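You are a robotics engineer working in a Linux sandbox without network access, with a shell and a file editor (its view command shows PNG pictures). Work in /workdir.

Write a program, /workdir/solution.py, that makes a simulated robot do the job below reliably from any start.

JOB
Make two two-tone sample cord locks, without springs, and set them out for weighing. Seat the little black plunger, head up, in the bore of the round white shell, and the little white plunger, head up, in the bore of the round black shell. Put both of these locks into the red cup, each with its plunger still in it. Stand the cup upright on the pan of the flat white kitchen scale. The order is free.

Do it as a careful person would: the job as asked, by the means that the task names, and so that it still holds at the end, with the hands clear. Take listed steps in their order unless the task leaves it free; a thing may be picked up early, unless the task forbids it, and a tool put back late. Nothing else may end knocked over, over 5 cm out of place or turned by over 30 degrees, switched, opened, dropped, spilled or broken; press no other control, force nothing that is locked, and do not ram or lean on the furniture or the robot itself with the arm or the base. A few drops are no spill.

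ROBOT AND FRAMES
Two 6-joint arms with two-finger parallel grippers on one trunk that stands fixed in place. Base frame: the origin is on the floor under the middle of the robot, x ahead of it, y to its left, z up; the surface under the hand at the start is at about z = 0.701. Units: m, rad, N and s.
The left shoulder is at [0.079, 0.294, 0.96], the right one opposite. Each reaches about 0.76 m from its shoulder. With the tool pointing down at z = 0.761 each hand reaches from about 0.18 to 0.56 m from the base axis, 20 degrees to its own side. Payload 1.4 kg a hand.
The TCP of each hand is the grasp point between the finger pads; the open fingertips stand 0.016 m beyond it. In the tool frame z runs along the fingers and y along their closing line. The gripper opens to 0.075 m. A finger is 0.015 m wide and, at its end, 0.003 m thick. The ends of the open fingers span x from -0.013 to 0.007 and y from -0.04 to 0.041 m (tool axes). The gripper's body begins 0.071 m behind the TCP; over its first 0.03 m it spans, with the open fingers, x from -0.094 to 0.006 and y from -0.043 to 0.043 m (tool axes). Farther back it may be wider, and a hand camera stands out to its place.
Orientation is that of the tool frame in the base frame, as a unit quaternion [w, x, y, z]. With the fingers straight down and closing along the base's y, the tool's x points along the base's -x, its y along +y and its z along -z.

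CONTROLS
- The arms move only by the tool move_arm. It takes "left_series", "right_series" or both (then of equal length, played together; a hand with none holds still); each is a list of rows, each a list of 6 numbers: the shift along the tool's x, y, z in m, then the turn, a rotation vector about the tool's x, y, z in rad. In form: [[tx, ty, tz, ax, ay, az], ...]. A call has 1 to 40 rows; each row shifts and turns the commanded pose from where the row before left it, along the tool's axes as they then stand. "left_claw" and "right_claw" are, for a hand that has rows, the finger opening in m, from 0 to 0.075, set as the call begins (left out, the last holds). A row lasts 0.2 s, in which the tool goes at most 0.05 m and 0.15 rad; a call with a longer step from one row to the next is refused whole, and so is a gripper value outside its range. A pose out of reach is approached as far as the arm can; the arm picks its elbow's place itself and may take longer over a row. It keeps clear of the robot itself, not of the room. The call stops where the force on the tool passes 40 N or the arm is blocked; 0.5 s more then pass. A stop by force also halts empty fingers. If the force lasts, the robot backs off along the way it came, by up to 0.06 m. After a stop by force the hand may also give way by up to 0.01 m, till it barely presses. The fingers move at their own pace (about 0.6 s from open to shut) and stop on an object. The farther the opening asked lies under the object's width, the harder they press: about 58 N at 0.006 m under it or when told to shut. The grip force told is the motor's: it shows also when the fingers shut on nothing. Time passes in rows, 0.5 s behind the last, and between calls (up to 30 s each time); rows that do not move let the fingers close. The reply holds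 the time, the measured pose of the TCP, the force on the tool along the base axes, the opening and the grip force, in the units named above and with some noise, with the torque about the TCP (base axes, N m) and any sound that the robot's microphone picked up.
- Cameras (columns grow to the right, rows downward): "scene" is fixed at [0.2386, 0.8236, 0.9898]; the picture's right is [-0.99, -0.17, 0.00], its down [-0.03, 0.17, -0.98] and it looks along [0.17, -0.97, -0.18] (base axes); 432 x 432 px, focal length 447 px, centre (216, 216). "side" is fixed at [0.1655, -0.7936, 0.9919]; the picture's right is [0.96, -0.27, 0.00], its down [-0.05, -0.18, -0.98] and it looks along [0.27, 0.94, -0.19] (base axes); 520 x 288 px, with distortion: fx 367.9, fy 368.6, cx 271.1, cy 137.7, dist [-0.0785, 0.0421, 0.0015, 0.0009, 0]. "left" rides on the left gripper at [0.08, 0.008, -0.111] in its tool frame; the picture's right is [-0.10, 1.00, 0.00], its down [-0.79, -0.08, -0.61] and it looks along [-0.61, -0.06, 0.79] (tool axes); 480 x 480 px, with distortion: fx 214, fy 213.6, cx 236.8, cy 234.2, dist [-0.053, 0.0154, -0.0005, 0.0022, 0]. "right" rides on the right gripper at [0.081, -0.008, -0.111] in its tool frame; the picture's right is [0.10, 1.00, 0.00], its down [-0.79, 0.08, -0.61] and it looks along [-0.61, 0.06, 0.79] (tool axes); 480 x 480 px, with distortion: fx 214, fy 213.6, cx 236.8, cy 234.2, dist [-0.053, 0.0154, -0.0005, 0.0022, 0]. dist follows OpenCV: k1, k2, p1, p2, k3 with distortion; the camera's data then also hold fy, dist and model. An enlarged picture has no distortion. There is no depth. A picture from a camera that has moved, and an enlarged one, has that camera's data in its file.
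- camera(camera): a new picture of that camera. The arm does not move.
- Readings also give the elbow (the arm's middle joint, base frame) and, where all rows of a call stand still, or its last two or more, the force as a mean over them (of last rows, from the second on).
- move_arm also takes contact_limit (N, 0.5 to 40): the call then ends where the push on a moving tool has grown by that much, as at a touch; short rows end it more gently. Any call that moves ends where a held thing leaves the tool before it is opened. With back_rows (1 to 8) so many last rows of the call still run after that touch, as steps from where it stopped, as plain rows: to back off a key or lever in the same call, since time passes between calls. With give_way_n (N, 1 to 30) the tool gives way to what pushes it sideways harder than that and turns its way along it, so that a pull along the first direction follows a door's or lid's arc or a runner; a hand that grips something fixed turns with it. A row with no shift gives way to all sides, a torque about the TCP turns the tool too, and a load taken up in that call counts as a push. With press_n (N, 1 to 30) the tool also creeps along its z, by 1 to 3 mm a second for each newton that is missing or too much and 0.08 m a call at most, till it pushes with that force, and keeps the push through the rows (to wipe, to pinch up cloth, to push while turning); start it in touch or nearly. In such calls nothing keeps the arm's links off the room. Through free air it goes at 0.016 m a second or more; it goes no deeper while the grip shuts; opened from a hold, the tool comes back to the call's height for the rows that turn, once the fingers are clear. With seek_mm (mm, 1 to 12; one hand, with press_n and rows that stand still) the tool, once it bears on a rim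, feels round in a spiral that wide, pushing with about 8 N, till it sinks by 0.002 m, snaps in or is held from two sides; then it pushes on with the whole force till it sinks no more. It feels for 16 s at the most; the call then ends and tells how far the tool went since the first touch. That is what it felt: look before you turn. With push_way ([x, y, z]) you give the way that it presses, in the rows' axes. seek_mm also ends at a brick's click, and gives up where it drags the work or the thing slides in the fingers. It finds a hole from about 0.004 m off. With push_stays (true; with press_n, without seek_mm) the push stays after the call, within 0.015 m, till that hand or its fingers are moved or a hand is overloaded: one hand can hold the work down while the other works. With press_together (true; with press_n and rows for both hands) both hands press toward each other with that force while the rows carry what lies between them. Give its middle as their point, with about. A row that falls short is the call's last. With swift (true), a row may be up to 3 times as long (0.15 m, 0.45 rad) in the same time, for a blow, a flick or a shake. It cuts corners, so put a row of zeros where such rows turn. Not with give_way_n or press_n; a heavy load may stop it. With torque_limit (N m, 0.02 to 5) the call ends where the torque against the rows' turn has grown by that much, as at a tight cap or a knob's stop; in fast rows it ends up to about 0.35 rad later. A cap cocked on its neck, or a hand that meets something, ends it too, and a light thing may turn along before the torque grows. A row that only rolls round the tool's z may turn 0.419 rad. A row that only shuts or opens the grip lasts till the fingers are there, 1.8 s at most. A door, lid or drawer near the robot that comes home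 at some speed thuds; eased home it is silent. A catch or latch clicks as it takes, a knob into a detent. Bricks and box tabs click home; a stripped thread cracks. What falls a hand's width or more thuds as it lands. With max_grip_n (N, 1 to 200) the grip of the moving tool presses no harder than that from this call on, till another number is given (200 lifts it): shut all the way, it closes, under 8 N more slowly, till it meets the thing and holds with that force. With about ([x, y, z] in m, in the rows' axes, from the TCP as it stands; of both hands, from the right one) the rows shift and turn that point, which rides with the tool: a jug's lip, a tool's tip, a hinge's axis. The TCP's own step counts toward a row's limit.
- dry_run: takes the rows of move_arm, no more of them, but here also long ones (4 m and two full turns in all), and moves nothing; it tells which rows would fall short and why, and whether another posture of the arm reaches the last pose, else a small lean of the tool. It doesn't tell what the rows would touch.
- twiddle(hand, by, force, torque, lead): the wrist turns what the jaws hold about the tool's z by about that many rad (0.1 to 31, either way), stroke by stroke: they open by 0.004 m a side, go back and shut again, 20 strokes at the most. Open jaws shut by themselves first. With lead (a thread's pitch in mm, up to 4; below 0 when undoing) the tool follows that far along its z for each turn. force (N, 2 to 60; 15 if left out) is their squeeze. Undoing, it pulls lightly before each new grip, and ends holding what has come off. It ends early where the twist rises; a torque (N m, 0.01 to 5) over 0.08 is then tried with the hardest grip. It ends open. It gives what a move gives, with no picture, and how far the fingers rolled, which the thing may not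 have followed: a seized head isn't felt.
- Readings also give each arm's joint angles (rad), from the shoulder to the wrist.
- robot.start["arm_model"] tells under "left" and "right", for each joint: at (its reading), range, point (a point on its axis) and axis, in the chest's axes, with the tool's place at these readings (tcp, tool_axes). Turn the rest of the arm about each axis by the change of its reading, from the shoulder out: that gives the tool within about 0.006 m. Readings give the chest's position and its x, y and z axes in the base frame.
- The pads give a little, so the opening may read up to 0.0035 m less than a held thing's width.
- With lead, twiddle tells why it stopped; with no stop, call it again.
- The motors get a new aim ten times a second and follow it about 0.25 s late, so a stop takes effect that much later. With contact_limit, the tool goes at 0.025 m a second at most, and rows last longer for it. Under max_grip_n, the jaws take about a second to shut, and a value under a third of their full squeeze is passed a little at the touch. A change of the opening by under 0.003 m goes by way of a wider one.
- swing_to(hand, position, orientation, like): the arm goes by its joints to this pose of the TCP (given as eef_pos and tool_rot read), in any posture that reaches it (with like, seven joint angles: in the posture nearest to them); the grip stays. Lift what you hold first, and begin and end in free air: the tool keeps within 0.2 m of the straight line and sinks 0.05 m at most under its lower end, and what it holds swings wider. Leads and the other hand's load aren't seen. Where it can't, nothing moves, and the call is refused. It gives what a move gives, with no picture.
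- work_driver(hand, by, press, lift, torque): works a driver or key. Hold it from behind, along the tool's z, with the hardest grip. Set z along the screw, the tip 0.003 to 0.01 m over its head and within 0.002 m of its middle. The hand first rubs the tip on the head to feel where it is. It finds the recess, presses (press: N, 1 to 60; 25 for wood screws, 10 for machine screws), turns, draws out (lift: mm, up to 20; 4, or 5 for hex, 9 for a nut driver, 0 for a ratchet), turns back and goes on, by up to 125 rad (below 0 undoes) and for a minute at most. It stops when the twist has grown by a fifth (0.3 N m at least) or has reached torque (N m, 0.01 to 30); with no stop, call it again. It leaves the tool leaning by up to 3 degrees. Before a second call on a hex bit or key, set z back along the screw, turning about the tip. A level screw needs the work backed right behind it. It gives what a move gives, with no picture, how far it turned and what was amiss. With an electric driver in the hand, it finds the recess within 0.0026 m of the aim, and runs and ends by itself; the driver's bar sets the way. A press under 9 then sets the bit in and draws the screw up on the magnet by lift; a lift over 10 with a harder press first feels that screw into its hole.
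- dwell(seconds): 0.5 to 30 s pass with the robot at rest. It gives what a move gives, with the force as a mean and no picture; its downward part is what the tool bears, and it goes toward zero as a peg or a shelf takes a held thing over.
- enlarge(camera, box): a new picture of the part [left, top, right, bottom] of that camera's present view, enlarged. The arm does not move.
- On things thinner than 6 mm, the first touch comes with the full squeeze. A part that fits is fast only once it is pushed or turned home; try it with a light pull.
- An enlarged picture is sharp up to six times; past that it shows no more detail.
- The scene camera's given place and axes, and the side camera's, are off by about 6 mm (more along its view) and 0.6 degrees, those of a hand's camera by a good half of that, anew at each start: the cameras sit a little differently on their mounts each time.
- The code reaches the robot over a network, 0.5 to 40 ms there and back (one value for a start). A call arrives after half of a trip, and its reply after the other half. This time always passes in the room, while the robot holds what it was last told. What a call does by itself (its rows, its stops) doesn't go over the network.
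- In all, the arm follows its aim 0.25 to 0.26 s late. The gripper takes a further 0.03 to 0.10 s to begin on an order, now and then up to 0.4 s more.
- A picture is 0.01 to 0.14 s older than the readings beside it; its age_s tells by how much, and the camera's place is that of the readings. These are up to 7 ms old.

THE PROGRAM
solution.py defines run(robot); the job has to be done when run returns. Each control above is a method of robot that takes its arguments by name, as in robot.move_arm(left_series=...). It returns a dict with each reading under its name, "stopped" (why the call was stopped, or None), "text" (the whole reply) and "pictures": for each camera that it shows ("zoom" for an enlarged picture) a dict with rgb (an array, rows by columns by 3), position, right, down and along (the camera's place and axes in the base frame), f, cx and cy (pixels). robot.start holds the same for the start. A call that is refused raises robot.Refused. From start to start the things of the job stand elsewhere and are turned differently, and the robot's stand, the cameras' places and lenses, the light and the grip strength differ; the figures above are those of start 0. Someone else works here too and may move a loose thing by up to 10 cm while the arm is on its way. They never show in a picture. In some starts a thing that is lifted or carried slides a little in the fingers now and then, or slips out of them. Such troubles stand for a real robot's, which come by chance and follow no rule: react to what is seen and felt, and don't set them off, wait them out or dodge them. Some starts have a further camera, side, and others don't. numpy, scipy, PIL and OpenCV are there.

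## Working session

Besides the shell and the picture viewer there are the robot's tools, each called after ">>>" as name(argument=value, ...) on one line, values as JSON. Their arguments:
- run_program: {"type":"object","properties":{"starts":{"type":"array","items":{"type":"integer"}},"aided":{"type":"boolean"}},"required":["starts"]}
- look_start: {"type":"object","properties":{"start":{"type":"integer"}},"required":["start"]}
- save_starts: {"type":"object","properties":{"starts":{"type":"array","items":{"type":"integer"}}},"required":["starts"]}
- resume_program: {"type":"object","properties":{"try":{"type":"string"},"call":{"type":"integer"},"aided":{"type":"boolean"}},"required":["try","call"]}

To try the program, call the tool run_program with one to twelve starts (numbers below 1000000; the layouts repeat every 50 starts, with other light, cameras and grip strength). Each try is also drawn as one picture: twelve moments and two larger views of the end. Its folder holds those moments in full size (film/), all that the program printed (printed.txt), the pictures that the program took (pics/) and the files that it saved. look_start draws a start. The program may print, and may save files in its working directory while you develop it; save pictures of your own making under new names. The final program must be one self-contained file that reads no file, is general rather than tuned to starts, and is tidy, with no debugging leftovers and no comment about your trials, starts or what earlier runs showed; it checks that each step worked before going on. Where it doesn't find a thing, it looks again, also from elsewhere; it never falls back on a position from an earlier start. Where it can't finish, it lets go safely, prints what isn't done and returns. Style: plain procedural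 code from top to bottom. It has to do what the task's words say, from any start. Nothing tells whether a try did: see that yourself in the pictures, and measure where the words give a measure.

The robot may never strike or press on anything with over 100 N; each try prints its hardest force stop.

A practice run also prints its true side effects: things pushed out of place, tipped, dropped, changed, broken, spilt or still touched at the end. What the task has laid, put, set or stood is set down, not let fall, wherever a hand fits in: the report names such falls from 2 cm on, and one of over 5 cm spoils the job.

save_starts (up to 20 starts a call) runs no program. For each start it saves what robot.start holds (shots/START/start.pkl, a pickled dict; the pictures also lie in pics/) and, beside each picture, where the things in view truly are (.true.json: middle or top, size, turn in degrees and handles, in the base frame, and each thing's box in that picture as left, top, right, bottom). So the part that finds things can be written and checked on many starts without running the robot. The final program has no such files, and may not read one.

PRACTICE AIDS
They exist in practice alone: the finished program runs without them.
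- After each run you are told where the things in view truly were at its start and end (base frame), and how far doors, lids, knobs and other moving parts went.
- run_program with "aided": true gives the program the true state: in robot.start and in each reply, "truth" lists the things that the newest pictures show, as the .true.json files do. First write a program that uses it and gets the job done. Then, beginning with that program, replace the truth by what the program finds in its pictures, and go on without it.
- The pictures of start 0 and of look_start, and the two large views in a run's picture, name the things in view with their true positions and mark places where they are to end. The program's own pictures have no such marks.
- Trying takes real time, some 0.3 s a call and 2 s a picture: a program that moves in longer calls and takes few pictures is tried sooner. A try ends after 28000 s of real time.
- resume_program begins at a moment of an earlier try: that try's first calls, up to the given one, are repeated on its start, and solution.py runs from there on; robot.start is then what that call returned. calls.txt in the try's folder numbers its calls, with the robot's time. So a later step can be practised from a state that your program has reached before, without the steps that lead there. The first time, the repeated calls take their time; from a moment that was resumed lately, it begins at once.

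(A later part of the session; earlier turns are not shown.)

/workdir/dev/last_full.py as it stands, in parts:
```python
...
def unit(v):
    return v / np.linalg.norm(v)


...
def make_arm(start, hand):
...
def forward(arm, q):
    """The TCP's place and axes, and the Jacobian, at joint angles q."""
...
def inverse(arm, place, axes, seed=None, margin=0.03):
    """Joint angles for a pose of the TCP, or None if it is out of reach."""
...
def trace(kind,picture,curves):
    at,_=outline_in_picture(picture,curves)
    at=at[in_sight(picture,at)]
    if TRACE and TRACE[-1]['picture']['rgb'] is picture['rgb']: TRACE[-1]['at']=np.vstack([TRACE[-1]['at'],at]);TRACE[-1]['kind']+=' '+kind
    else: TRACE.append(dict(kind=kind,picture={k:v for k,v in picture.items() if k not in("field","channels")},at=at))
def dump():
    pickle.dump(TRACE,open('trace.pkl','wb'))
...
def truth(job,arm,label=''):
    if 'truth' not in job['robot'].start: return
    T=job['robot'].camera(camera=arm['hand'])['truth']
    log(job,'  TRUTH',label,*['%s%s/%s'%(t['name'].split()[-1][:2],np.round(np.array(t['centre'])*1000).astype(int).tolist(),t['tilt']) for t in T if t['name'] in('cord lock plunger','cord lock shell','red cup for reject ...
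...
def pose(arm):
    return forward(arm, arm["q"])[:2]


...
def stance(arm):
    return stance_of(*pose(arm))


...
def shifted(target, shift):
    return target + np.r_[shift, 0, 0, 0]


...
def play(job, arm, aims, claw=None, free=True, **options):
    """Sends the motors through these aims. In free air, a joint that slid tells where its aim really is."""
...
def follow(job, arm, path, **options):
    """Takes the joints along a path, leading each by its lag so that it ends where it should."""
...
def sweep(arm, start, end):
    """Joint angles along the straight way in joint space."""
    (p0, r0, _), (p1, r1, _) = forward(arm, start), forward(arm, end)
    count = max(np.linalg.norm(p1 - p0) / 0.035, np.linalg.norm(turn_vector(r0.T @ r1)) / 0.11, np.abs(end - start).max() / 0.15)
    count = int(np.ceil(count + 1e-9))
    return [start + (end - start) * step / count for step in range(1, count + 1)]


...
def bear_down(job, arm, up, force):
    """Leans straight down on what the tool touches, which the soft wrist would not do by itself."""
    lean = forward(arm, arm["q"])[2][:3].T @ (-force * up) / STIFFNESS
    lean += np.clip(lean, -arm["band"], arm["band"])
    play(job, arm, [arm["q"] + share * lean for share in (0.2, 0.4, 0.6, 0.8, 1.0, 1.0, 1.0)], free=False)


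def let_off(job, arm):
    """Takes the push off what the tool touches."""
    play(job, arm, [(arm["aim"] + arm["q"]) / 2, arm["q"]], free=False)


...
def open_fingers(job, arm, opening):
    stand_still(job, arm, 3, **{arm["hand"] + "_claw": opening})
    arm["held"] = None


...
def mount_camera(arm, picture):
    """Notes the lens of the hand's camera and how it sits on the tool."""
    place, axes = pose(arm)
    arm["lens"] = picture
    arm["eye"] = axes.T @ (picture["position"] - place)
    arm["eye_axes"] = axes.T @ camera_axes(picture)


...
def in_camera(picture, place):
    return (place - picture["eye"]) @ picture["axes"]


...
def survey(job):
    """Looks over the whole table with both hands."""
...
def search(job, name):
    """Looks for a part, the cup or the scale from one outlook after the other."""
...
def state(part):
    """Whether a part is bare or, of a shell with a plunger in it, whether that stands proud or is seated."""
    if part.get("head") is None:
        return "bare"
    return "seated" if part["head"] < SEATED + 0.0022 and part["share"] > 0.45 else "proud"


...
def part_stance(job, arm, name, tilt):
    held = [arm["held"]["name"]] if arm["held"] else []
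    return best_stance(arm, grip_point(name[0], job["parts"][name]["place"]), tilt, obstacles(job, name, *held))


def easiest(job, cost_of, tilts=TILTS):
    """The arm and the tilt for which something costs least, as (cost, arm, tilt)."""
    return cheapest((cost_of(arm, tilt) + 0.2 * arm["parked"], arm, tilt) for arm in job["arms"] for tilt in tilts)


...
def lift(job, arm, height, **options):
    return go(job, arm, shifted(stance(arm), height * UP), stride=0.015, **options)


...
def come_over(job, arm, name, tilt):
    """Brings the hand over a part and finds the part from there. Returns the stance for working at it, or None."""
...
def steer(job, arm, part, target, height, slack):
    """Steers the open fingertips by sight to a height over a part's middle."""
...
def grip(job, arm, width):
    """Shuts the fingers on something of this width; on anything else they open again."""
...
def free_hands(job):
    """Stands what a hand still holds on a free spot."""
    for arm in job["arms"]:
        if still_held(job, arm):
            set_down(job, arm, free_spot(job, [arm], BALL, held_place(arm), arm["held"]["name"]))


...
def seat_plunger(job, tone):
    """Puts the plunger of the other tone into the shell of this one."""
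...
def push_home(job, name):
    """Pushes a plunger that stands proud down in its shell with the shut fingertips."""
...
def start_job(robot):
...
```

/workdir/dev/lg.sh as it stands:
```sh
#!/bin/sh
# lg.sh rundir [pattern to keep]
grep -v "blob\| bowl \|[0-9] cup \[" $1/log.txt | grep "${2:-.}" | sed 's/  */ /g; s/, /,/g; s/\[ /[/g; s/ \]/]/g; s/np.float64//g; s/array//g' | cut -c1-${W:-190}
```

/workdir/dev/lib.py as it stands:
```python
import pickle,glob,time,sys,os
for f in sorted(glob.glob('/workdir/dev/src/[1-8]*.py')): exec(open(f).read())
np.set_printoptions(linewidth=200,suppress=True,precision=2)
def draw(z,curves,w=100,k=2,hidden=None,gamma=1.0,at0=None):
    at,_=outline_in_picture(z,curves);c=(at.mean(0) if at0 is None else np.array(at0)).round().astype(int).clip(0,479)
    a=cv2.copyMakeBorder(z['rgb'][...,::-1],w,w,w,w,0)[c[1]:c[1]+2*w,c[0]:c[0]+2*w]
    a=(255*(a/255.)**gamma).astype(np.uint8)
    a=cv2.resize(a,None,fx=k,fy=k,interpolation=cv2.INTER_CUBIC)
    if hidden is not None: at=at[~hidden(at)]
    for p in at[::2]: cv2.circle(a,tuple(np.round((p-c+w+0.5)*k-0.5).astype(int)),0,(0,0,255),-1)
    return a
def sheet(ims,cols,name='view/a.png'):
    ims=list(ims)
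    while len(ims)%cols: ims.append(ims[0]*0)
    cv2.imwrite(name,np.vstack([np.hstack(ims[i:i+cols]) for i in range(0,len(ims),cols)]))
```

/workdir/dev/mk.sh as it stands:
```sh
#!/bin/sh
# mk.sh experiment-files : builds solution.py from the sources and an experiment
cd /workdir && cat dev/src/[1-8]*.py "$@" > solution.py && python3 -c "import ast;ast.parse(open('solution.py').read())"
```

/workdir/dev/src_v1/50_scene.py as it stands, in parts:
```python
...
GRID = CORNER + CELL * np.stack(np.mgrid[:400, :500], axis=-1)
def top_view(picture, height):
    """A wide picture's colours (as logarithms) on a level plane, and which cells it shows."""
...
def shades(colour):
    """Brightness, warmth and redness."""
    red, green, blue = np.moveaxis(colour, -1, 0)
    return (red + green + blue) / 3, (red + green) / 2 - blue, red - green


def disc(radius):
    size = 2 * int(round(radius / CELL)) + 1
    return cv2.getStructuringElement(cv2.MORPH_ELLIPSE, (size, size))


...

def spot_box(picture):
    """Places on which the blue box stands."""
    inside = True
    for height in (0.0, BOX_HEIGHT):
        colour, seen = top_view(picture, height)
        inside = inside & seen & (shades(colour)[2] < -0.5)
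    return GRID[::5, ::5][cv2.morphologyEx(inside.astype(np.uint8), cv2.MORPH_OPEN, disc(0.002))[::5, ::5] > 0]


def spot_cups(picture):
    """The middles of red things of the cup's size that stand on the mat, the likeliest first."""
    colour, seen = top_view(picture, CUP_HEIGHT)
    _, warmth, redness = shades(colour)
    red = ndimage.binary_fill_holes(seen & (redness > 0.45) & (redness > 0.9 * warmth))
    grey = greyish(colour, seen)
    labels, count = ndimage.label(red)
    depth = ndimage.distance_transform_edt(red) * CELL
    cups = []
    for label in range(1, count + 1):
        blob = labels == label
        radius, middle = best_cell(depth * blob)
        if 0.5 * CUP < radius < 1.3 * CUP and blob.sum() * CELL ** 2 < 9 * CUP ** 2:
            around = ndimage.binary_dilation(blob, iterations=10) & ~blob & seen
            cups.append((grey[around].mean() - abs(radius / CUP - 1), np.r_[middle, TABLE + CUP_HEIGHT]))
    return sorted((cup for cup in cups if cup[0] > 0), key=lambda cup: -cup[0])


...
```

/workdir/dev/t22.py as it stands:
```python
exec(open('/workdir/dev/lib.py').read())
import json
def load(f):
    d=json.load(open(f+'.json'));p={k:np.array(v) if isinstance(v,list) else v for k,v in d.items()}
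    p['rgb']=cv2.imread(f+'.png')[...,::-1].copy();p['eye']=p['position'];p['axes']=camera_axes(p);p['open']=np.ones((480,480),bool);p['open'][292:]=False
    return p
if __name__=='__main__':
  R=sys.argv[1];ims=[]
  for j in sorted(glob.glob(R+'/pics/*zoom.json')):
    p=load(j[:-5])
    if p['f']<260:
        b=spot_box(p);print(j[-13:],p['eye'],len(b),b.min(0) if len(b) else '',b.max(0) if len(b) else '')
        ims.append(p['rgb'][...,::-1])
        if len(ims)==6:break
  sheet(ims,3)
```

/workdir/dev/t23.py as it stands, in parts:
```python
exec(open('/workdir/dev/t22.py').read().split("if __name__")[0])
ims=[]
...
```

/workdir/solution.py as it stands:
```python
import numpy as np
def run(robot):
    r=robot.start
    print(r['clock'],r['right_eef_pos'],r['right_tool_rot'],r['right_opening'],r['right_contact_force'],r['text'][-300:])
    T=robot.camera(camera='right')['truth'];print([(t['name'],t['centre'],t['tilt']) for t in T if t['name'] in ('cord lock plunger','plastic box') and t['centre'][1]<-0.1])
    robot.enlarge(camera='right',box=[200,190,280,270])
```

View /workdir/view/a.png

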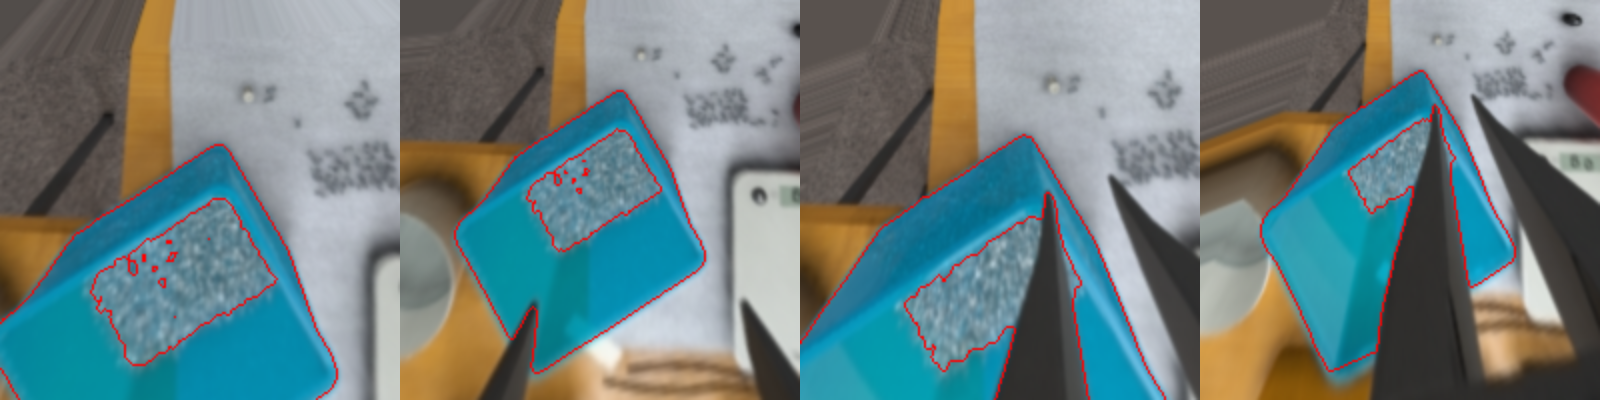

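```bash
cd /workdir; cat > dev/t24.py <<'E'
exec(open('/workdir/dev/lib.py').read())
import re,json
from scipy.optimize import least_squares
L=pickle.load(open('dev/layouts.pkl','rb'))
def data(run,s):
    T=pickle.load(open(f'runs/{run}_start{s}/trace.pkl','rb'));st=pickle.load(open(f'shots/{s}/start.pkl','rb'))
    arms={h:make_arm(st,h) for h in HANDS}
    for a in arms.values(): mount_camera(a,st['pictures'][a['hand']])
    tr={n:[np.array(t['centre']) for t in L[s] if t['name']==m] for n,m in dict(plunger='cord lock plunger',shell='cord lock shell',cup='red cup for rejects').items()}
    out=[]
    for line in open(f'runs/{run}_start{s}/log.txt'):
        if 'EYE' in line: pass
        i=int(line.split('#')[1].split()[0]);nums=lambda x:np.array([float(v) for v in re.findall(r'-?\d+\.?\d*',x)])
        m=re.search(r"blob.*'(shell|plunger)', '\w+', array\(\[(.*?)\]\), ([\d.]+)",line);c=re.search(r" cup \[.*?\] \(array\(\[(.*?)\]\), array\(\[(.*?)\]\), np.float64\(([\d.]+)",line)
        if m and float(m[3])>0.75: kind,P,up=m[1],nums(m[2])/1000,None
        elif c and float(c[3])>0.6: kind,P,up=('cup',nums(c[1])/1000,unit(nums(c[2])))
        else: continue
        p=T[i]['picture'];best=None
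        for h,a in arms.items():
            R=p['axes']@a['eye_axes'].T;q=inverse(a,p['eye']-R@a['eye'],R,margin=0)
            lens=abs(np.linalg.norm(R[:,1]*UP))
            if q is not None and (best is None or lens<best[0]): best=(lens,h,q)
        if best is None: continue
        X=min(tr[kind],key=lambda t:np.linalg.norm(t-P)).copy();X[2]={'cup':0.766,'shell':0.7092,'plunger':0.7086}[kind]
        if np.linalg.norm(X-P)<0.07: out.append((best[1],best[2],kind,in_camera(p,P),None if up is None else up@p['axes'],X))
    return arms,out
def resid(a,obs,d):
    r=[]
    for h,q,kind,c,up,X in obs:
        p,R,_=forward(a,q+d);e=(p+R@(a['eye']+a['eye_axes']@c)-X)
        v=R@a['eye_axes']@unit(c);e=e-(0.6 if kind=='plunger' else 0.3)*v*(v@e)
        r.append(np.r_[e*1000,(R@a['eye_axes']@up)[:2]*57*3 if up is not None else [0,0]])
    return np.array(r)
if __name__=='__main__':
  for s in range(8):
    arms,obs=data('036',s)
    for h,a in arms.items():
        o=[x for x in obs if x[0]==h]
        if len(o)<3: continue
        d=least_squares(lambda d:np.r_[resid(a,o,d).ravel()/3,d*57/2],np.zeros(6),loss='soft_l1').x
        f=lambda d:np.sqrt((resid(a,o,d)**2).mean(0)).round(1)
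        print(s,h[0],len(o),sum(x[2]=='cup' for x in o),'d',(d*57).round(1),'before',f(0*d),'after',f(d))
E
python3 dev/t24.py
```

```text
0 l 7 4 d [ 0.9 -0.8  1.2 -2.   0.8 -0.1] before [3.  5.9 3.3 5.1 1.1] after [1.3 1.4 1.8 1.7 0.7]
0 r 6 1 d [ 1.7 -0.7  0.6 -1.4  1.1 -0.9] before [5.1 4.8 4.2 3.1 0.1] after [1.3 1.6 2.6 0.9 0.6]
1 l 7 3 d [-1.1  0.3  0.5  0.5 -1.3 -1.6] before [7.5 6.3 6.3 2.5 1.6] after [2.3 1.2 0.7 0.9 1.4]
1 r 4 1 d [ 0.3  0.4  0.2 -0.2  0.4 -2.1] before [9.9 2.7 6.8 0.6 2.5] after [2.1 0.5 0.3 0.1 0.3]
2 l 7 3 d [-0.3  0.5  0.2  0.3  0.6 -3. ] before [3.4 6.5 6.  1.  3.5] after [1.8 4.3 3.1 0.4 0.9]
2 r 6 2 d [ 0.5 -1.3  2.7 -4.5 -0.7  3.5] before [21.1 14.4 11.1  5.9  8. ] after [2.2 2.4 2.3 2.  2.8]
3 l 10 3 d [-0.2 -0.6 -0.1  0.6 -0.   0.1] before [2.7 2.2 4.  1.3 0.7] after [2.5 1.3 2.8 1.3 0.7]
3 r 3 1 d [ 0.5 -0.8  0.5 -1.6  0.2  1.2] before [10.8  5.1  7.7  5.   0.5] after [1.  4.8 1.1 1.9 0.7]
4 l 6 1 d [-0.5  0.6 -0.1  0.4 -0.  -0.3] before [3.8 5.6 3.3 0.4 0.4] after [1.8 2.1 2.1 0.8 0.2]
4 r 4 1 d [ 0.3  0.6  0.7 -1.   0.9  2.8] before [10.7  7.3  8.8  0.1  1.1] after [0.8 4.2 2.  0.  0.5]
5 l 9 3 d [-0.7 -0.1  0.8  1.2  0.3  1.1] before [ 9.2 13.8  5.6  1.   2.6] after [4.3 3.5 2.2 1.5 0.6]
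5 r 4 1 d [-0.5 -0.1  0.5 -0.8 -0.6  1.3] before [6.9 3.  2.4 0.3 1.9] after [1.  1.3 1.5 0.3 0.8]
6 l 7 2 d [-2.3  1.3  0.   1.6 -1.3  2.3] before [ 9.8 16.6 11.2  5.4  2.8] after [2.9 3.5 2.  0.3 1.8]
6 r 4 1 d [-0.   0.2  0.6  1.8 -0.7 -0.4] before [20.2  4.3 10.5  4.9  0. ] after [2.1 0.5 3.5 1.  1. ]
7 l 5 2 d [ 0.8 -1.2  0.7 -0.7  1.   0.8] before [4.4 2.6 4.5 5.8 0.6] after [2.  1.8 2.2 3.1 0.4]
7 r 8 3 d [ 0.4 -1.1  1.3 -1.6  1.2 -0.1] before [5.5 1.9 4.6 5.9 0.5] after [1.3 2.4 2.2 2.7 0.5]
```

```bash
cd /workdir; W=200 dev/lg.sh runs/031_start0 | grep -A9 "^378.8.*FILL"; python3 - <<'E'
import pickle,cv2,numpy as np
ims=[]
for s,i in ((3,78),(5,68),(6,69),(5,146),(0,127),(0,128)):
    T=pickle.load(open(f'runs/031_start{s}/trace.pkl','rb'));t=T[i];im=t['picture']['rgb'][...,::-1].copy()
    if s==0 or i==146:
        for p in t['at'][::2]: cv2.circle(im,tuple(np.round(p).astype(int)),0,(0,255,0),-1)
    cv2.putText(im,f"{s} {i} {t['kind']}",(3,14),0,0.5,(0,200,0),1);ims.append(im)
cv2.imwrite('view/a.png',np.vstack([np.hstack(ims[:3]),np.hstack(ims[3:])]))
E
```

```text
378.8 #125 FILL white 0.570 left 0.550
378.8 #125 over left ('shell','white') 0.040 0.000 [0.34 0.06 0.71 -0.71 0.55 0.]
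382.0 #126 miss [5.87 0.36 41.46] [1.06 0.16 56.99] 0.784
383.2 #127 miss [-3.01 -1.2 9.03] [1.06 0.16 56.99] 0.724
385.5 #128 FILL white 0.570 left 0.550
385.5 #128 over left ('shell','white') 0.040 0.000 [0.34 0.06 0.71 -0.71 0.55 0.]
387.7 #129 miss [10.39 -1.04 43.06] [1.06 0.16 56.99] 0.789
389.0 #130 miss [-3.65 1.17 8.37] [1.06 0.16 56.99] 0.737
391.5 #131 FILL white 0.570 left 0.550
391.5 #131 over left ('shell','white') 0.040 0.000 [0.34 0.06 0.71 -0.71 0.55 0.]
```

View /workdir/view/a.png

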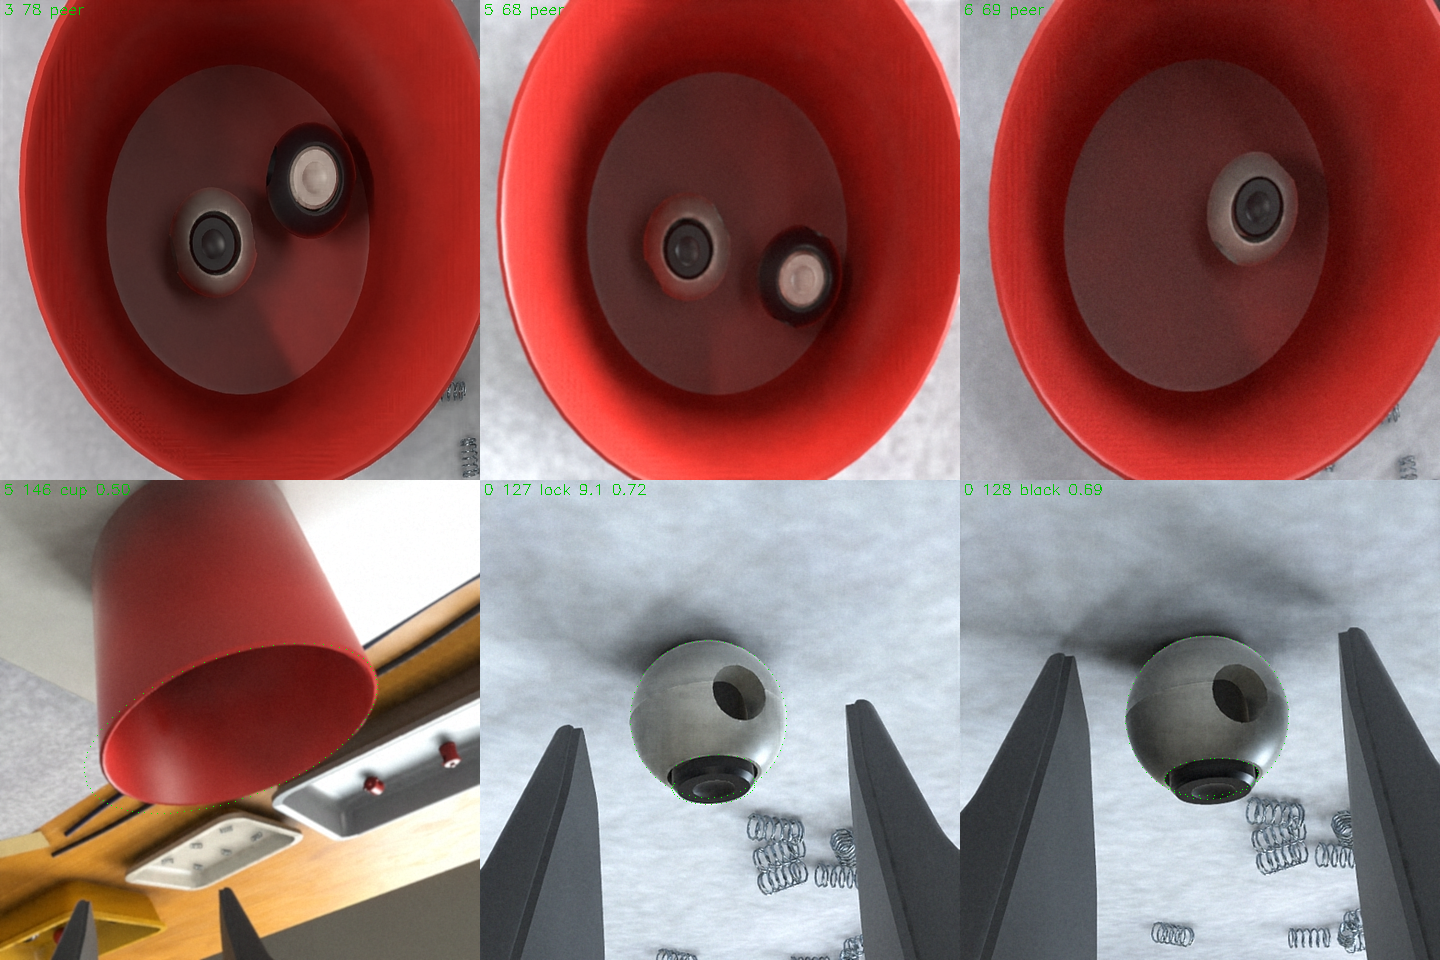

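```bash
cd /workdir; grep -c heard runs/02[789]*/log.txt runs/03[01]*/log.txt | tr '\n' ' '; echo; grep -h -B2 -A1 heard runs/030_start*/log.txt | sed 's/  */ /g' | cut -c1-130 | head -70; grep -h heard runs/0*/log.txt | sed 's/.*heard/heard/' | sort | uniq -c
```

```text
runs/027_start0/log.txt:0 runs/027_start2/log.txt:0 runs/027_start3/log.txt:0 runs/027_start4/log.txt:0 runs/028_start0/log.txt:1 runs/028_start3/log.txt:0 runs/028_start5/log.txt:0 runs/029_start0/log.txt:0 runs/029_start3/log.txt:0 runs/029_start5/log.txt:0 runs/029_start6/log.txt:0 runs/029_start8/log.txt:0 runs/029_start9/log.txt:0 runs/030_start0/log.txt:0 runs/030_start3/log.txt:1 runs/030_start5/log.txt:1 runs/030_start6/log.txt:0 runs/031_start0/log.txt:0 runs/031_start3/log.txt:0 runs/031_start5/log.txt:1 runs/031_start6/log.txt:0 
 90.0 #57 BEAR 5 [-1.2 0.2 1.6] [-0.5 -1.9 4.9] [ 1. 0. -5.] [] T[-2 -1 -9] t 52 6 sh[403 107]
 92.9 #58 AFTER 0.012 T[0 0 -7] t 0 0 sh[403 107]
 97.5 #58 BEAR 8 [-0.3 0.6 1. ] [ 0. -0.2 5.5] [ -0. 0. -10.] ['heard: snap'] T[0 0 -3] t 1 1 sh[404 106]
 99.9 #59 AFTER 0.008 T[0 0 -2] t 0 0 sh[406 105]
--
 75.0 #45 TRIAL 0 0 [ 0.4 0.1 -2.8] T[4 0 -21] t 1 0 sh[266 76] -> [-0.2 0.2 6.4] T[1 -0 -11] t 1 7 sh[265 75] [-2. -2. 3.] []
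 78.2 #46 RELEASED 0.012 T[0 0 -7] t 0 0 sh[266 76]
 83.2 #46 BEAR 5 [1.7 0.6 0.4] [7. 0.5 6. ] [-1. -0. -5.] ['heard: snap'] T[0 0 -2] t 5 4 sh[265 75]
 86.0 #47 AFTER 0.008 T[0 0 -2] t 0 0 sh[265 75]
      1 heard: snap
      1 heard: snap']
      1 heard: snap'] T[0 0 -2] t 5 4 sh[265  75]
      1 heard: snap'] T[0 0 -3] t 1 1 sh[404 106]
```

```bash
cd /workdir; python3 - <<'E'
import re
p='dev/src/50_scene.py';s=open(p).read()
old=s[s.index('def spot_box'):s.index('def spot_cups')]
new='''def spot_box(picture):
    """Places on which the blue box stands."""
    inside = True
    for height in (0.0, BOX_HEIGHT):
        colour, seen = top_view(picture, height)
        _, warmth, redness = shades(colour)
        blue = cv2.morphologyEx(np.uint8(seen & (redness < -0.5) & (warmth < -0.3)), cv2.MORPH_OPEN, disc(0.004)) > 0
        labels, count = ndimage.label(ndimage.binary_dilation(blue, iterations=15))
        hull = np.zeros(blue.shape, np.uint8)
        if count:
            largest = 1 + np.argmax(ndimage.sum(blue, labels, np.arange(1, count + 1)))
            cv2.fillConvexPoly(hull, cv2.convexHull(np.int32(np.argwhere(blue & (labels == largest))[:, ::-1])), 1)
        inside = inside & (hull > 0)
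    return GRID[::5, ::5][inside[::5, ::5]]


'''
open(p,'w').write(s.replace(old,new))
E
python3 dev/t22.py runs/031_start6
cat > dev/exp_f.py <<'E'
def invert(job,arm,label):
    here=stance(arm);q0=arm['q'].copy()
    go(job,arm,np.r_[0.38,0.15,0.9,-0.4,0.5,0.0]);q1=arm['q'].copy()
    q=q1.copy();q[3]=-1.45;q[1]=0.5;q[2]=0.9
    follow(job,arm,sweep(arm,q1,q))
    job['robot'].dwell(seconds=2)
    log(job,label,'tool z',pose(arm)[1][:,2],arm['opening']);truth(job,arm,label)
    follow(job,arm,sweep(arm,arm['q'],q1))
    truth(job,arm,'back')
def run(robot):
    job=start_job(robot);job['patience']=5
    try:
        survey(job);arm=job['arms'][0]
        for tone in OTHER:
            name=('shell',tone)
            seat_plunger(job,tone);free_hands(job)
            if state(job['parts'][name])=='proud' or (tone=='white' and PUSH(robot)): push_home(job,name)
            part=job['parts'][name];target=come_over(job,arm,name,0.0)
            part=dict(job['parts'][name]);steer(job,arm,part,target,-0.002,(0.002,0.002,0.002));grip(job,arm,0.019);lift(job,arm,0.05)
            invert(job,arm,tone)
            go(job,arm,shifted(target,0.03*UP),target);open_fingers(job,arm,OPENING);lift(job,arm,0.05)
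    finally: dump()
PUSH=lambda robot: robot.start['left_eef_pos'][1]*1e4%2<1 or True
E
dev/mk.sh dev/exp_f.py; sed -i 's/ or True$/ and False/' dev/exp_f.py
```

```text
003_zoom.json [ 0.25 -0.15  1.04] 84 [ 0.52 -0.24] [ 0.61 -0.11]
013_zoom.json [ 0.33 -0.16  0.98] 305 [ 0.53 -0.32] [ 0.75 -0.09]
021_zoom.json [0.25 0.14 1.04] 78 [ 0.5  -0.35] [ 0.57 -0.18]
025_zoom.json [0.33 0.16 0.99] 201 [ 0.52 -0.31] [ 0.71 -0.13]
032_zoom.json [ 0.35 -0.17  0.9 ] 326 [ 0.52 -0.31] [ 0.75 -0.08]
050_zoom.json [ 0.36 -0.17  0.85] 100 [ 0.52 -0.29] [ 0.67 -0.16]
```

>>> run_program(starts=[3], aided=true)

```text
start 3: the program ran to its end; ended at 220 s after 217 calls; force stops 0; side effects: shell was dropped, not set down; picture: runs/038_start3/film.png
truly, at the start (base frame, m): cord lock plunger middle [0.282, 0.036, 0.709], turned -89.0 degrees; shell bore top [0.288, 0.262, 0.702], turned 109.0 degrees; cord lock plunger middle [0.269, -0.068, 0.709], turned -19.0 degrees; shell bore top [0.399, 0.109, 0.702], turned 107.0 degrees; cord lock shell middle [0.399, 0.109, 0.709], turned 107.0 degrees; red cup for rejects middle [0.51, 0.19, 0.734], turned -90.0 degrees; cord lock shell middle [0.288, 0.262, 0.709], turned 109.0 degrees; kitchen scale pan top [0.708, 0.16, 0.719], turned -90.0 degrees; cord lock middle [0.508, 0.329, 0.718], turned 20.0 degrees; cord lock middle [0.509, 0.35, 0.717], turned -157.0 degrees; cord lock middle [0.523, 0.309, 0.718], turned -3.0 degrees; cord lock middle [0.513, 0.376, 0.718], turned 151.0 degrees; cord lock middle [0.541, 0.309, 0.718], turned -14.0 degrees; cord lock middle [0.532, 0.374, 0.718], turned 180.0 degrees; cord lock middle [0.539, 0.348, 0.718], turned 122.0 degrees; cord lock middle [0.527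, 0.398, 0.718], turned -66.0 degrees
truly, at the end (base frame, m): cord lock plunger middle [0.284, 0.26, 0.711], turned -73.0 degrees; shell bore top [0.284, 0.26, 0.702], turned 111.0 degrees; cord lock plunger middle [0.371, 0.179, 0.709], turned -13.0 degrees; cord lock shell middle [1.543, 0.261, 0.008], turned -49.0 degrees; red cup for rejects middle [0.51, 0.19, 0.734], turned -90.0 degrees; cord lock shell middle [0.284, 0.26, 0.709], turned 111.0 degrees; kitchen scale pan top [0.708, 0.16, 0.719], turned -90.0 degrees; cord lock middle [0.508, 0.329, 0.718], turned 20.0 degrees; captive push button middle [0.509, 0.35, 0.724], slid to -0.0 (shut 0.0, open 0.003); cord lock middle [0.509, 0.35, 0.717], turned -157.0 degrees; cord lock middle [0.523, 0.309, 0.718], turned -3.0 degrees; cord lock middle [0.513, 0.376, 0.718], turned 151.0 degrees; cord lock middle [0.541, 0.309, 0.718], turned -14.0 degrees; captive push button middle [0.543, 0.316, 0.716], slid to -0.0 (shut 0.0, open 0.003); cord lock middle [0.539, 0.348, 0.718], turned 122.0 degrees; cord lock middle [0.532, 0.374, 0.718], turned 180.0 degrees
truly, parts that move: captive push button slides from 0 (shut) to 3 (open) mm: -0 at the start, -0 to -0 on the way, -0 at the end; kitchen scale tare button slides from 0 (shut) to 2 (open) mm: -0 at the start, -0 to -0 on the way, -0 at the end
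```

```bash
cd /workdir; dev/mk.sh dev/exp_f.py; W=200 dev/lg.sh runs/038_start3 | grep -v " miss \| over left\| over right\|TRUTH lifted\|scale\|held"
```

```text
 23.6 #19 SEAT black 0.172 left 0.100
 47.5 #26 grip 8.700
 64.4 #39 OVER 0 [0.7 -0.3 -2.2] T[1 -0 -17] t 1 0
 67.0 #40 IN True [-0.2 -0.2 3.9] T[-0 -1 -11] t 1 0
 70.7 #41 IN True [-0.3 -0.3 4.1] T[-0 -1 -11] t 1 0
 74.3 #42 IN True [-0.3 -0.3 4.] T[-0 -1 -11] t 1 0
 96.8 #57 set down ('plunger','white') [0.37 0.18 0.71 -0.97 0.05 0.]
102.9 #57 sank 10.609 [369.31 180.16 711.39]
104.6 #57 sank 2.989 [369.84 180.57 708.41]
104.6 #57 TRUTH down pl[282,36,709]/0 pl[371,179,709]/3 sh[415,100,709]/0 re[510,190,734]/0 sh[288,262,709]/0
107.5 #57 TRUTH set pl[282,36,709]/0 pl[371,179,709]/0 sh[415,100,709]/0 re[510,190,734]/0 sh[288,262,709]/0
116.9 #62 grip 17.700
125.5 #62 black tool z [-0.02 0.03 1.] 0.018
125.5 #62 TRUTH black pl[282,36,709]/0 pl[371,179,709]/0 sh[440,119,1547]/174 re[510,190,734]/0 sh[288,262,709]/0
129.5 #62 heard: thud,thud
129.5 #62 TRUTH back pl[282,36,709]/0 pl[371,179,709]/0 sh[1002,-107,745]/35 re[510,190,734]/0 sh[288,262,709]/0
135.7 #62 heard: thud,thud
138.4 #62 SEAT white 0.081 left 0.000
161.0 #68 grip 8.500
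167.3 #73 OVER 0 [-0.2 -0.5 -1.4] T[1 -1 -17] t 1 0
169.9 #74 IN True [-0.7 -0.4 7.5] T[-1 -1 -9] t 1 1
174.1 #75 HEAD seated 0.009 0.859 T[-1 -1 -2] t 0 0
174.1 #75 PUSH ('shell','white') 0.109 left 0.000
186.9 #78 heard: snap
186.9 #78 pushed [-2.8 0.7 -8.5] T[0 0 -3] t 1 1
189.5 #79 HEAD seated 0.009 0.824 T[0 0 -2] t 0 0
197.9 #84 grip 17.800
206.7 #84 white tool z [-0.02 0.04 1.] 0.018
206.7 #84 TRUTH white pl[426,126,1536]/176 pl[371,179,709]/0 sh[1543,261,8]/0 re[510,190,734]/0 sh[426,126,1542]/176
214.8 #84 TRUTH back pl[380,149,912]/31 pl[371,179,709]/0 sh[1543,261,8]/0 re[510,190,734]/0 sh[381,148,910]/31
```

```bash
cd /workdir
cat > dev/exp_f.py <<'E'
def yaws(job,arm,P):
    T=job['robot'].camera(camera=arm['hand'])['truth']
    f=lambda n:min((t for t in T if t['name']==n),key=lambda t:np.linalg.norm(t['centre']-P))
    a,b=f('cord lock plunger'),f('cord lock shell')
    return 'd%.0f sh%.0f t%d/%d z%.0f'%((a['yaw']-b['yaw']+90)%180-90,b['yaw'],a['tilt'],b['tilt'],1000*(a['centre'][2]-b['centre'][2])),(a['yaw']-b['yaw']+90)%180-90,b['tilt']
def run(robot):
    job=start_job(robot);job['patience']=5
    try:
        survey(job)
        for tone in OTHER:
            name=('shell',tone)
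            for _ in range(2):
                if state(job['parts'][name])=='bare': seat_plunger(job,tone);free_hands(job)
            cost, arm, tilt = easiest(job, lambda arm, tilt: part_stance(job, arm, name, tilt)[0] + 12 * tilt ** 2, STEEP_TILTS)
            target = come_over(job, arm, name, tilt);lock = job["parts"][name]
            steer(job, arm, lock, target, 0.025, (0.002, 0.0015, 0.003))
            at = lambda height: np.r_[lock["place"] + height * lock["up"], target[3:]]
            go(job, arm, at(0.025), at(0.017), stride=0.003, claw=0.003)
            go(job, arm, at(0.012), stride=0.002, free=False)
            bear_down(job, arm, lock["up"], 7)
            text,d,t=yaws(job,arm,lock['place']);log(job,'PUSHED',tone,tilt,text)
            way=np.sign(d)*np.sign(forward(arm,arm['q'])[2][5,5])*-1;out=[]
            for i in range(18):
                if 'snap' in job['reply']['text'] or t>25: break
                play(job,arm,[arm['aim']+[0,0,0,0,0,0.1*way]],free=False)
                text,d,t=yaws(job,arm,lock['place']);out.append(text)
            log(job,'TWIST',' | '.join(out))
            let_off(job,arm);lift(job,arm,0.05,claw=OPENING)
    finally: dump()
E
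dev/mk.sh dev/exp_f.py
```

```text
(no output)
```

>>> run_program(starts=[3,4,5], aided=true)

```text
start 3: the program ran to its end; ended at 156 s after 169 calls; force stops 0; side effects: none; picture: runs/039_start3/film.png
truly, at the start (base frame, m): cord lock plunger middle [0.282, 0.036, 0.709], turned -89.0 degrees; shell bore top [0.288, 0.262, 0.702], turned 109.0 degrees; cord lock plunger middle [0.269, -0.068, 0.709], turned -19.0 degrees; shell bore top [0.399, 0.109, 0.702], turned 107.0 degrees; cord lock shell middle [0.399, 0.109, 0.709], turned 107.0 degrees; red cup for rejects middle [0.51, 0.19, 0.734], turned -90.0 degrees; cord lock shell middle [0.288, 0.262, 0.709], turned 109.0 degrees; kitchen scale pan top [0.708, 0.16, 0.719], turned -90.0 degrees; cord lock middle [0.508, 0.329, 0.718], turned 20.0 degrees; cord lock middle [0.509, 0.35, 0.717], turned -157.0 degrees; cord lock middle [0.523, 0.309, 0.718], turned -3.0 degrees; cord lock middle [0.513, 0.376, 0.718], turned 151.0 degrees; cord lock middle [0.541, 0.309, 0.718], turned -14.0 degrees; cord lock middle [0.532, 0.374, 0.718], turned 180.0 degrees; cord lock middle [0.539, 0.348, 0.718], turned 122.0 degrees; cord lock middle [0.527, 0.398, 0.718], turned -66.0 degrees
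truly, at the end (base frame, m): cord lock plunger middle [0.285, 0.249, 0.712], turned -57.0 degrees; shell bore top [0.289, 0.256, 0.707], turned 118.0 degrees; cord lock plunger middle [0.395, 0.112, 0.711], turned 14.0 degrees; shell bore top [0.395, 0.112, 0.702], turned 109.0 degrees; cord lock shell middle [0.395, 0.112, 0.709], turned 109.0 degrees; red cup for rejects middle [0.51, 0.19, 0.734], turned -90.0 degrees; cord lock shell middle [0.286, 0.251, 0.71], turned 118.0 degrees; kitchen scale pan top [0.708, 0.16, 0.719], turned -90.0 degrees; cord lock middle [0.508, 0.329, 0.718], turned 20.0 degrees; cord lock middle [0.523, 0.309, 0.718], turned -3.0 degrees; cord lock middle [0.509, 0.35, 0.717], turned -157.0 degrees; cord lock middle [0.513, 0.376, 0.718], turned 151.0 degrees; cord lock middle [0.541, 0.309, 0.718], turned -14.0 degrees; cord lock middle [0.539, 0.348, 0.718], turned 122.0 degrees; cord lock middle [0.532, 0.374, 0.718], turned 180.0 degrees; cord lock middle [0.527, 0.398, 0.718], turned -66.0 degrees
truly, parts that move: captive push button slides from 0 (shut) to 3 (open) mm: -0 at the start, -0 to -0 on the way, -0 at the end; kitchen scale tare button slides from 0 (shut) to 2 (open) mm: -0 at the start, -0 to -0 on the way, -0 at the end

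start 4: the program ran to its end; ended at 105 s after 126 calls; force stops 0; side effects: none; picture: runs/039_start4/film.png
truly, at the start (base frame, m): cord lock plunger middle [0.288, -0.077, 0.709], turned -18.0 degrees; shell bore top [0.245, 0.185, 0.702], turned -74.0 degrees; cord lock plunger middle [0.298, 0.069, 0.709], turned -80.0 degrees; shell bore top [0.319, 0.193, 0.702], turned -51.0 degrees; cord lock shell middle [0.319, 0.193, 0.709], turned -51.0 degrees; red cup for rejects middle [0.47, 0.197, 0.734], turned -179.0 degrees; cord lock shell middle [0.245, 0.185, 0.709], turned -74.0 degrees; kitchen scale pan top [0.658, 0.16, 0.719], turned -90.0 degrees; captive push button middle [0.459, 0.35, 0.724], slid to -0.0 (shut 0.0, open 0.003); cord lock middle [0.463, 0.376, 0.718], turned 151.0 degrees; cord lock middle [0.459, 0.35, 0.717], turned -157.0 degrees; cord lock middle [0.458, 0.329, 0.718], turned 20.0 degrees; cord lock middle [0.477, 0.398, 0.718], turned -66.0 degrees; cord lock middle [0.482, 0.374, 0.718], turned 180.0 degrees; captive push button middle [0.472, 0.317, 0.716], slid to -0.0 (shut 0.0, open 0.003); cord lock middle [0.473, 0.309, 0.718], turned -3.0 degrees
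truly, at the end (base frame, m): cord lock plunger middle [0.288, -0.077, 0.709], turned -18.0 degrees; shell bore top [0.25, 0.189, 0.706], turned -61.0 degrees; cord lock plunger middle [0.319, 0.191, 0.711], turned -79.0 degrees; shell bore top [0.319, 0.191, 0.702], turned -51.0 degrees; cord lock shell middle [0.319, 0.191, 0.709], turned -51.0 degrees; red cup for rejects middle [0.47, 0.197, 0.734], turned -179.0 degrees; cord lock shell middle [0.253, 0.193, 0.71], turned -61.0 degrees; kitchen scale pan top [0.658, 0.16, 0.719], turned -90.0 degrees; small spring middle [0.402, 0.144, 0.703], turned -145.0 degrees; small spring middle [0.406, 0.136, 0.703], turned -84.0 degrees; small spring middle [0.421, 0.117, 0.703], turned 34.0 degrees; small spring middle [0.429, 0.128, 0.703], turned -148.0 degrees; cord lock middle [0.458, 0.329, 0.718], turned 20.0 degrees; cord lock middle [0.473, 0.309, 0.718], turned -3.0 degrees; captive push button middle [0.472, 0.317, 0.716], slid to -0.0 (shut 0.0, open 0.003); captive push button middle [0.459, 0.35, 0.724], slid to -0.0 (shut 0.0, open 0.003)
truly, parts that move: captive push button slides from 0 (shut) to 3 (open) mm: -0 at the start, -0 to -0 on the way, -0 at the end; kitchen scale tare button slides from 0 (shut) to 2 (open) mm: -0 at the start, -0 to -0 on the way, -0 at the end

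start 5: the program ran to its end; ended at 154 s after 152 calls; force stops 0; side effects: none; picture: runs/039_start5/film.png
truly, at the start (base frame, m): cord lock plunger middle [0.394, -0.016, 0.709], turned 123.0 degrees; shell bore top [0.289, 0.236, 0.702], turned -1.0 degrees; cord lock plunger middle [0.283, -0.115, 0.709], turned -14.0 degrees; shell bore top [0.269, 0.084, 0.702], turned 10.0 degrees; cord lock shell middle [0.269, 0.084, 0.709], turned 10.0 degrees; red cup for rejects middle [0.428, 0.148, 0.734], turned 95.0 degrees; cord lock shell middle [0.289, 0.236, 0.709], turned -1.0 degrees; kitchen scale pan top [0.658, 0.11, 0.719], turned -90.0 degrees; captive push button middle [0.459, 0.3, 0.724], slid to -0.0 (shut 0.0, open 0.003); cord lock middle [0.458, 0.279, 0.718], turned 20.0 degrees; cord lock middle [0.459, 0.3, 0.717], turned -157.0 degrees; cord lock middle [0.463, 0.326, 0.718], turned 151.0 degrees; cord lock middle [0.473, 0.259, 0.718], turned -3.0 degrees; captive push button middle [0.472, 0.267, 0.716], slid to -0.0 (shut 0.0, open 0.003); cord lock middle [0.477, 0.348, 0.718], turned -66.0 degrees; cord lock middle [0.482, 0.324, 0.718], turned 180.0 degrees
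truly, at the end (base frame, m): cord lock plunger middle [0.264, 0.223, 0.708], turned 171.0 degrees; shell bore top [0.275, 0.237, 0.711], turned -90.0 degrees; cord lock plunger middle [0.269, 0.084, 0.711], turned -1.0 degrees; shell bore top [0.269, 0.084, 0.702], turned 10.0 degrees; cord lock shell middle [0.269, 0.084, 0.709], turned 10.0 degrees; red cup for rejects middle [0.428, 0.148, 0.734], turned 95.0 degrees; cord lock shell middle [0.271, 0.232, 0.71], turned -90.0 degrees; kitchen scale pan top [0.658, 0.11, 0.719], turned -90.0 degrees; cord lock middle [0.458, 0.279, 0.718], turned 20.0 degrees; captive push button middle [0.459, 0.3, 0.724], slid to -0.0 (shut 0.0, open 0.003); cord lock middle [0.459, 0.3, 0.717], turned -157.0 degrees; cord lock middle [0.473, 0.259, 0.718], turned -3.0 degrees; captive push button middle [0.472, 0.267, 0.716], slid to -0.0 (shut 0.0, open 0.003); cord lock middle [0.463, 0.326, 0.718], turned 151.0 degrees; cord lock middle [0.491, 0.259, 0.718], turned -14.0 degrees; cord lock middle [0.489, 0.298, 0.718], turned 122.0 degrees
truly, parts that move: captive push button slides from 0 (shut) to 3 (open) mm: -0 at the start, -0 to -0 on the way, -0 at the end; kitchen scale tare button slides from 0 (shut) to 2 (open) mm: -0 at the start, -0 to -0 on the way, -0 at the end
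```

```bash
cd /workdir; for s in 3 4 5; do echo == $s; W=500 dev/lg.sh runs/039_start$s "PUSHED\|TWIST\|heard\|IN \|HEAD\|OVER"; done
```

```text
== 3
 59.7 #34 OVER 3 [1.2 0. -1.1] T[2 -0 -21] t 1 0
 62.3 #35 IN True [1.7 0. 8.1] T[2 -0 -9] t 1 17
 66.2 #36 HEAD proud 0.013 0.880 T[0 0 -7] t 0 0
 76.9 #38 heard: snap
 76.9 #38 PUSHED black 0.000 d85 sh109 t1/1 z2
 76.9 #38 TWIST 
127.3 #63 OVER 3 [0.9 0.5 -1.6] T[1 0 -18] t 2 0
130.0 #64 IN False [20.1 -3.4 12.6] T[25 -3 1] t 2 38
135.9 #68 OVER 0 [-1. -0.3 -2.9] T[0 0 -19] t 2 0
138.6 #69 IN True [-1.3 -0.1 7.7] T[-1 1 -9] t 1 1
142.6 #70 HEAD seated 0.009 0.829 T[0 0 -2] t 0 0
153.2 #72 heard: snap
153.2 #72 PUSHED white 0.000 d6 sh100 t1/1 z2
153.2 #72 TWIST 
== 4
 55.6 #27 OVER 0 [0.4 0.3 -1.8] T[0 0 -16] t 2 0
 58.2 #28 IN True [0. 0.4 7.8] T[0 0 -7] t 2 1
 62.1 #29 HEAD proud 0.013 0.845 T[1 -1 -7] t 0 0
 73.4 #31 PUSHED black 0.000 d-33 sh-51 t1/1 z6
 74.2 #31 heard: snap
 74.2 #31 TWIST d-28 sh-51 t4/4 z3
 89.7 #35 PUSHED white 0.000 d-5 sh-74 t0/0 z2
103.0 #35 TWIST d-5 sh-74 t0/12 z1 | d-6 sh-73 t0/0 z2 | d-6 sh-73 t0/0 z2 | d-6 sh-73 t0/0 z2 | d-6 sh-73 t0/0 z2 | d-6 sh-73 t0/0 z2 | d-6 sh-73 t0/0 z2 | d-6 sh-73 t0/0 z2 | d-6 sh-73 t0/0 z2 | d-6 sh-73 t0/0 z2 | d-6 sh-73 t0/0 z2 | d-6 sh-73 t0/0 z2 | d-6 sh-73 t0/0 z2 | d-6 sh-73 t0/0 z2 | d-6 sh-73 t0/0 z2 | d-6 sh-73 t0/0 z2 | d-6 sh-73 t0/0 z2 | d-6 sh-73 t0/0 z2
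== 5
 66.7 #36 OVER 4 [1.2 -0.8 -2.1] T[2 -1 -18] t 2 0
 69.4 #37 IN True [-0.6 0.1 8.9] T[-1 0 -7] t 1 0
 74.2 #38 HEAD proud 0.014 0.774 T[-1 0 -7] t 0 0
 93.1 #42 heard: snap
 93.1 #42 PUSHED black 0.000 d-11 sh10 t2/2 z2
 93.1 #42 TWIST 
130.8 #56 OVER 0 [0.9 -0.6 0.2] T[1 -1 -15] t 3 0
133.4 #57 IN True [-0.2 -0.1 11.9] T[0 0 -4] t 3 0
137.5 #58 HEAD seated 0.009 0.789 T[0 0 -2] t 0 0
148.5 #60 PUSHED white 0.000 d74 sh-1 t2/1 z2
151.4 #60 TWIST d73 sh-3 t5/3 z2 | d70 sh-6 t5/4 z2 | d70 sh-10 t14/16 z2 | d85 sh-18 t45/47 z1
```

```bash
cd /workdir
cat > dev/t25.py <<'E'
exec(open('/workdir/dev/t22.py').read().split("if __name__")[0])
ims=[]
for s in range(8):
  n=0
  for j in sorted(glob.glob(f'runs/036_start{s}/pics/*zoom.json')):
    p=load(j[:-5])
    if p['f']<260:
        n+=1
        if n in(2,4):
            c,seen=top_view(p,SCALE_HEIGHT);im=np.exp(c).clip(0,255).astype(np.uint8)[...,::-1].copy()
            im=cv2.resize(im[190:370,210:390],None,fx=2,fy=2)[:300];cv2.putText(im,f'{s} {n}',(3,14),0,0.5,(0,200,0),1);ims.append(im)
        if n==4:break
sheet(ims,4)
E
python3 dev/t25.py
```

```text
(no output)
```

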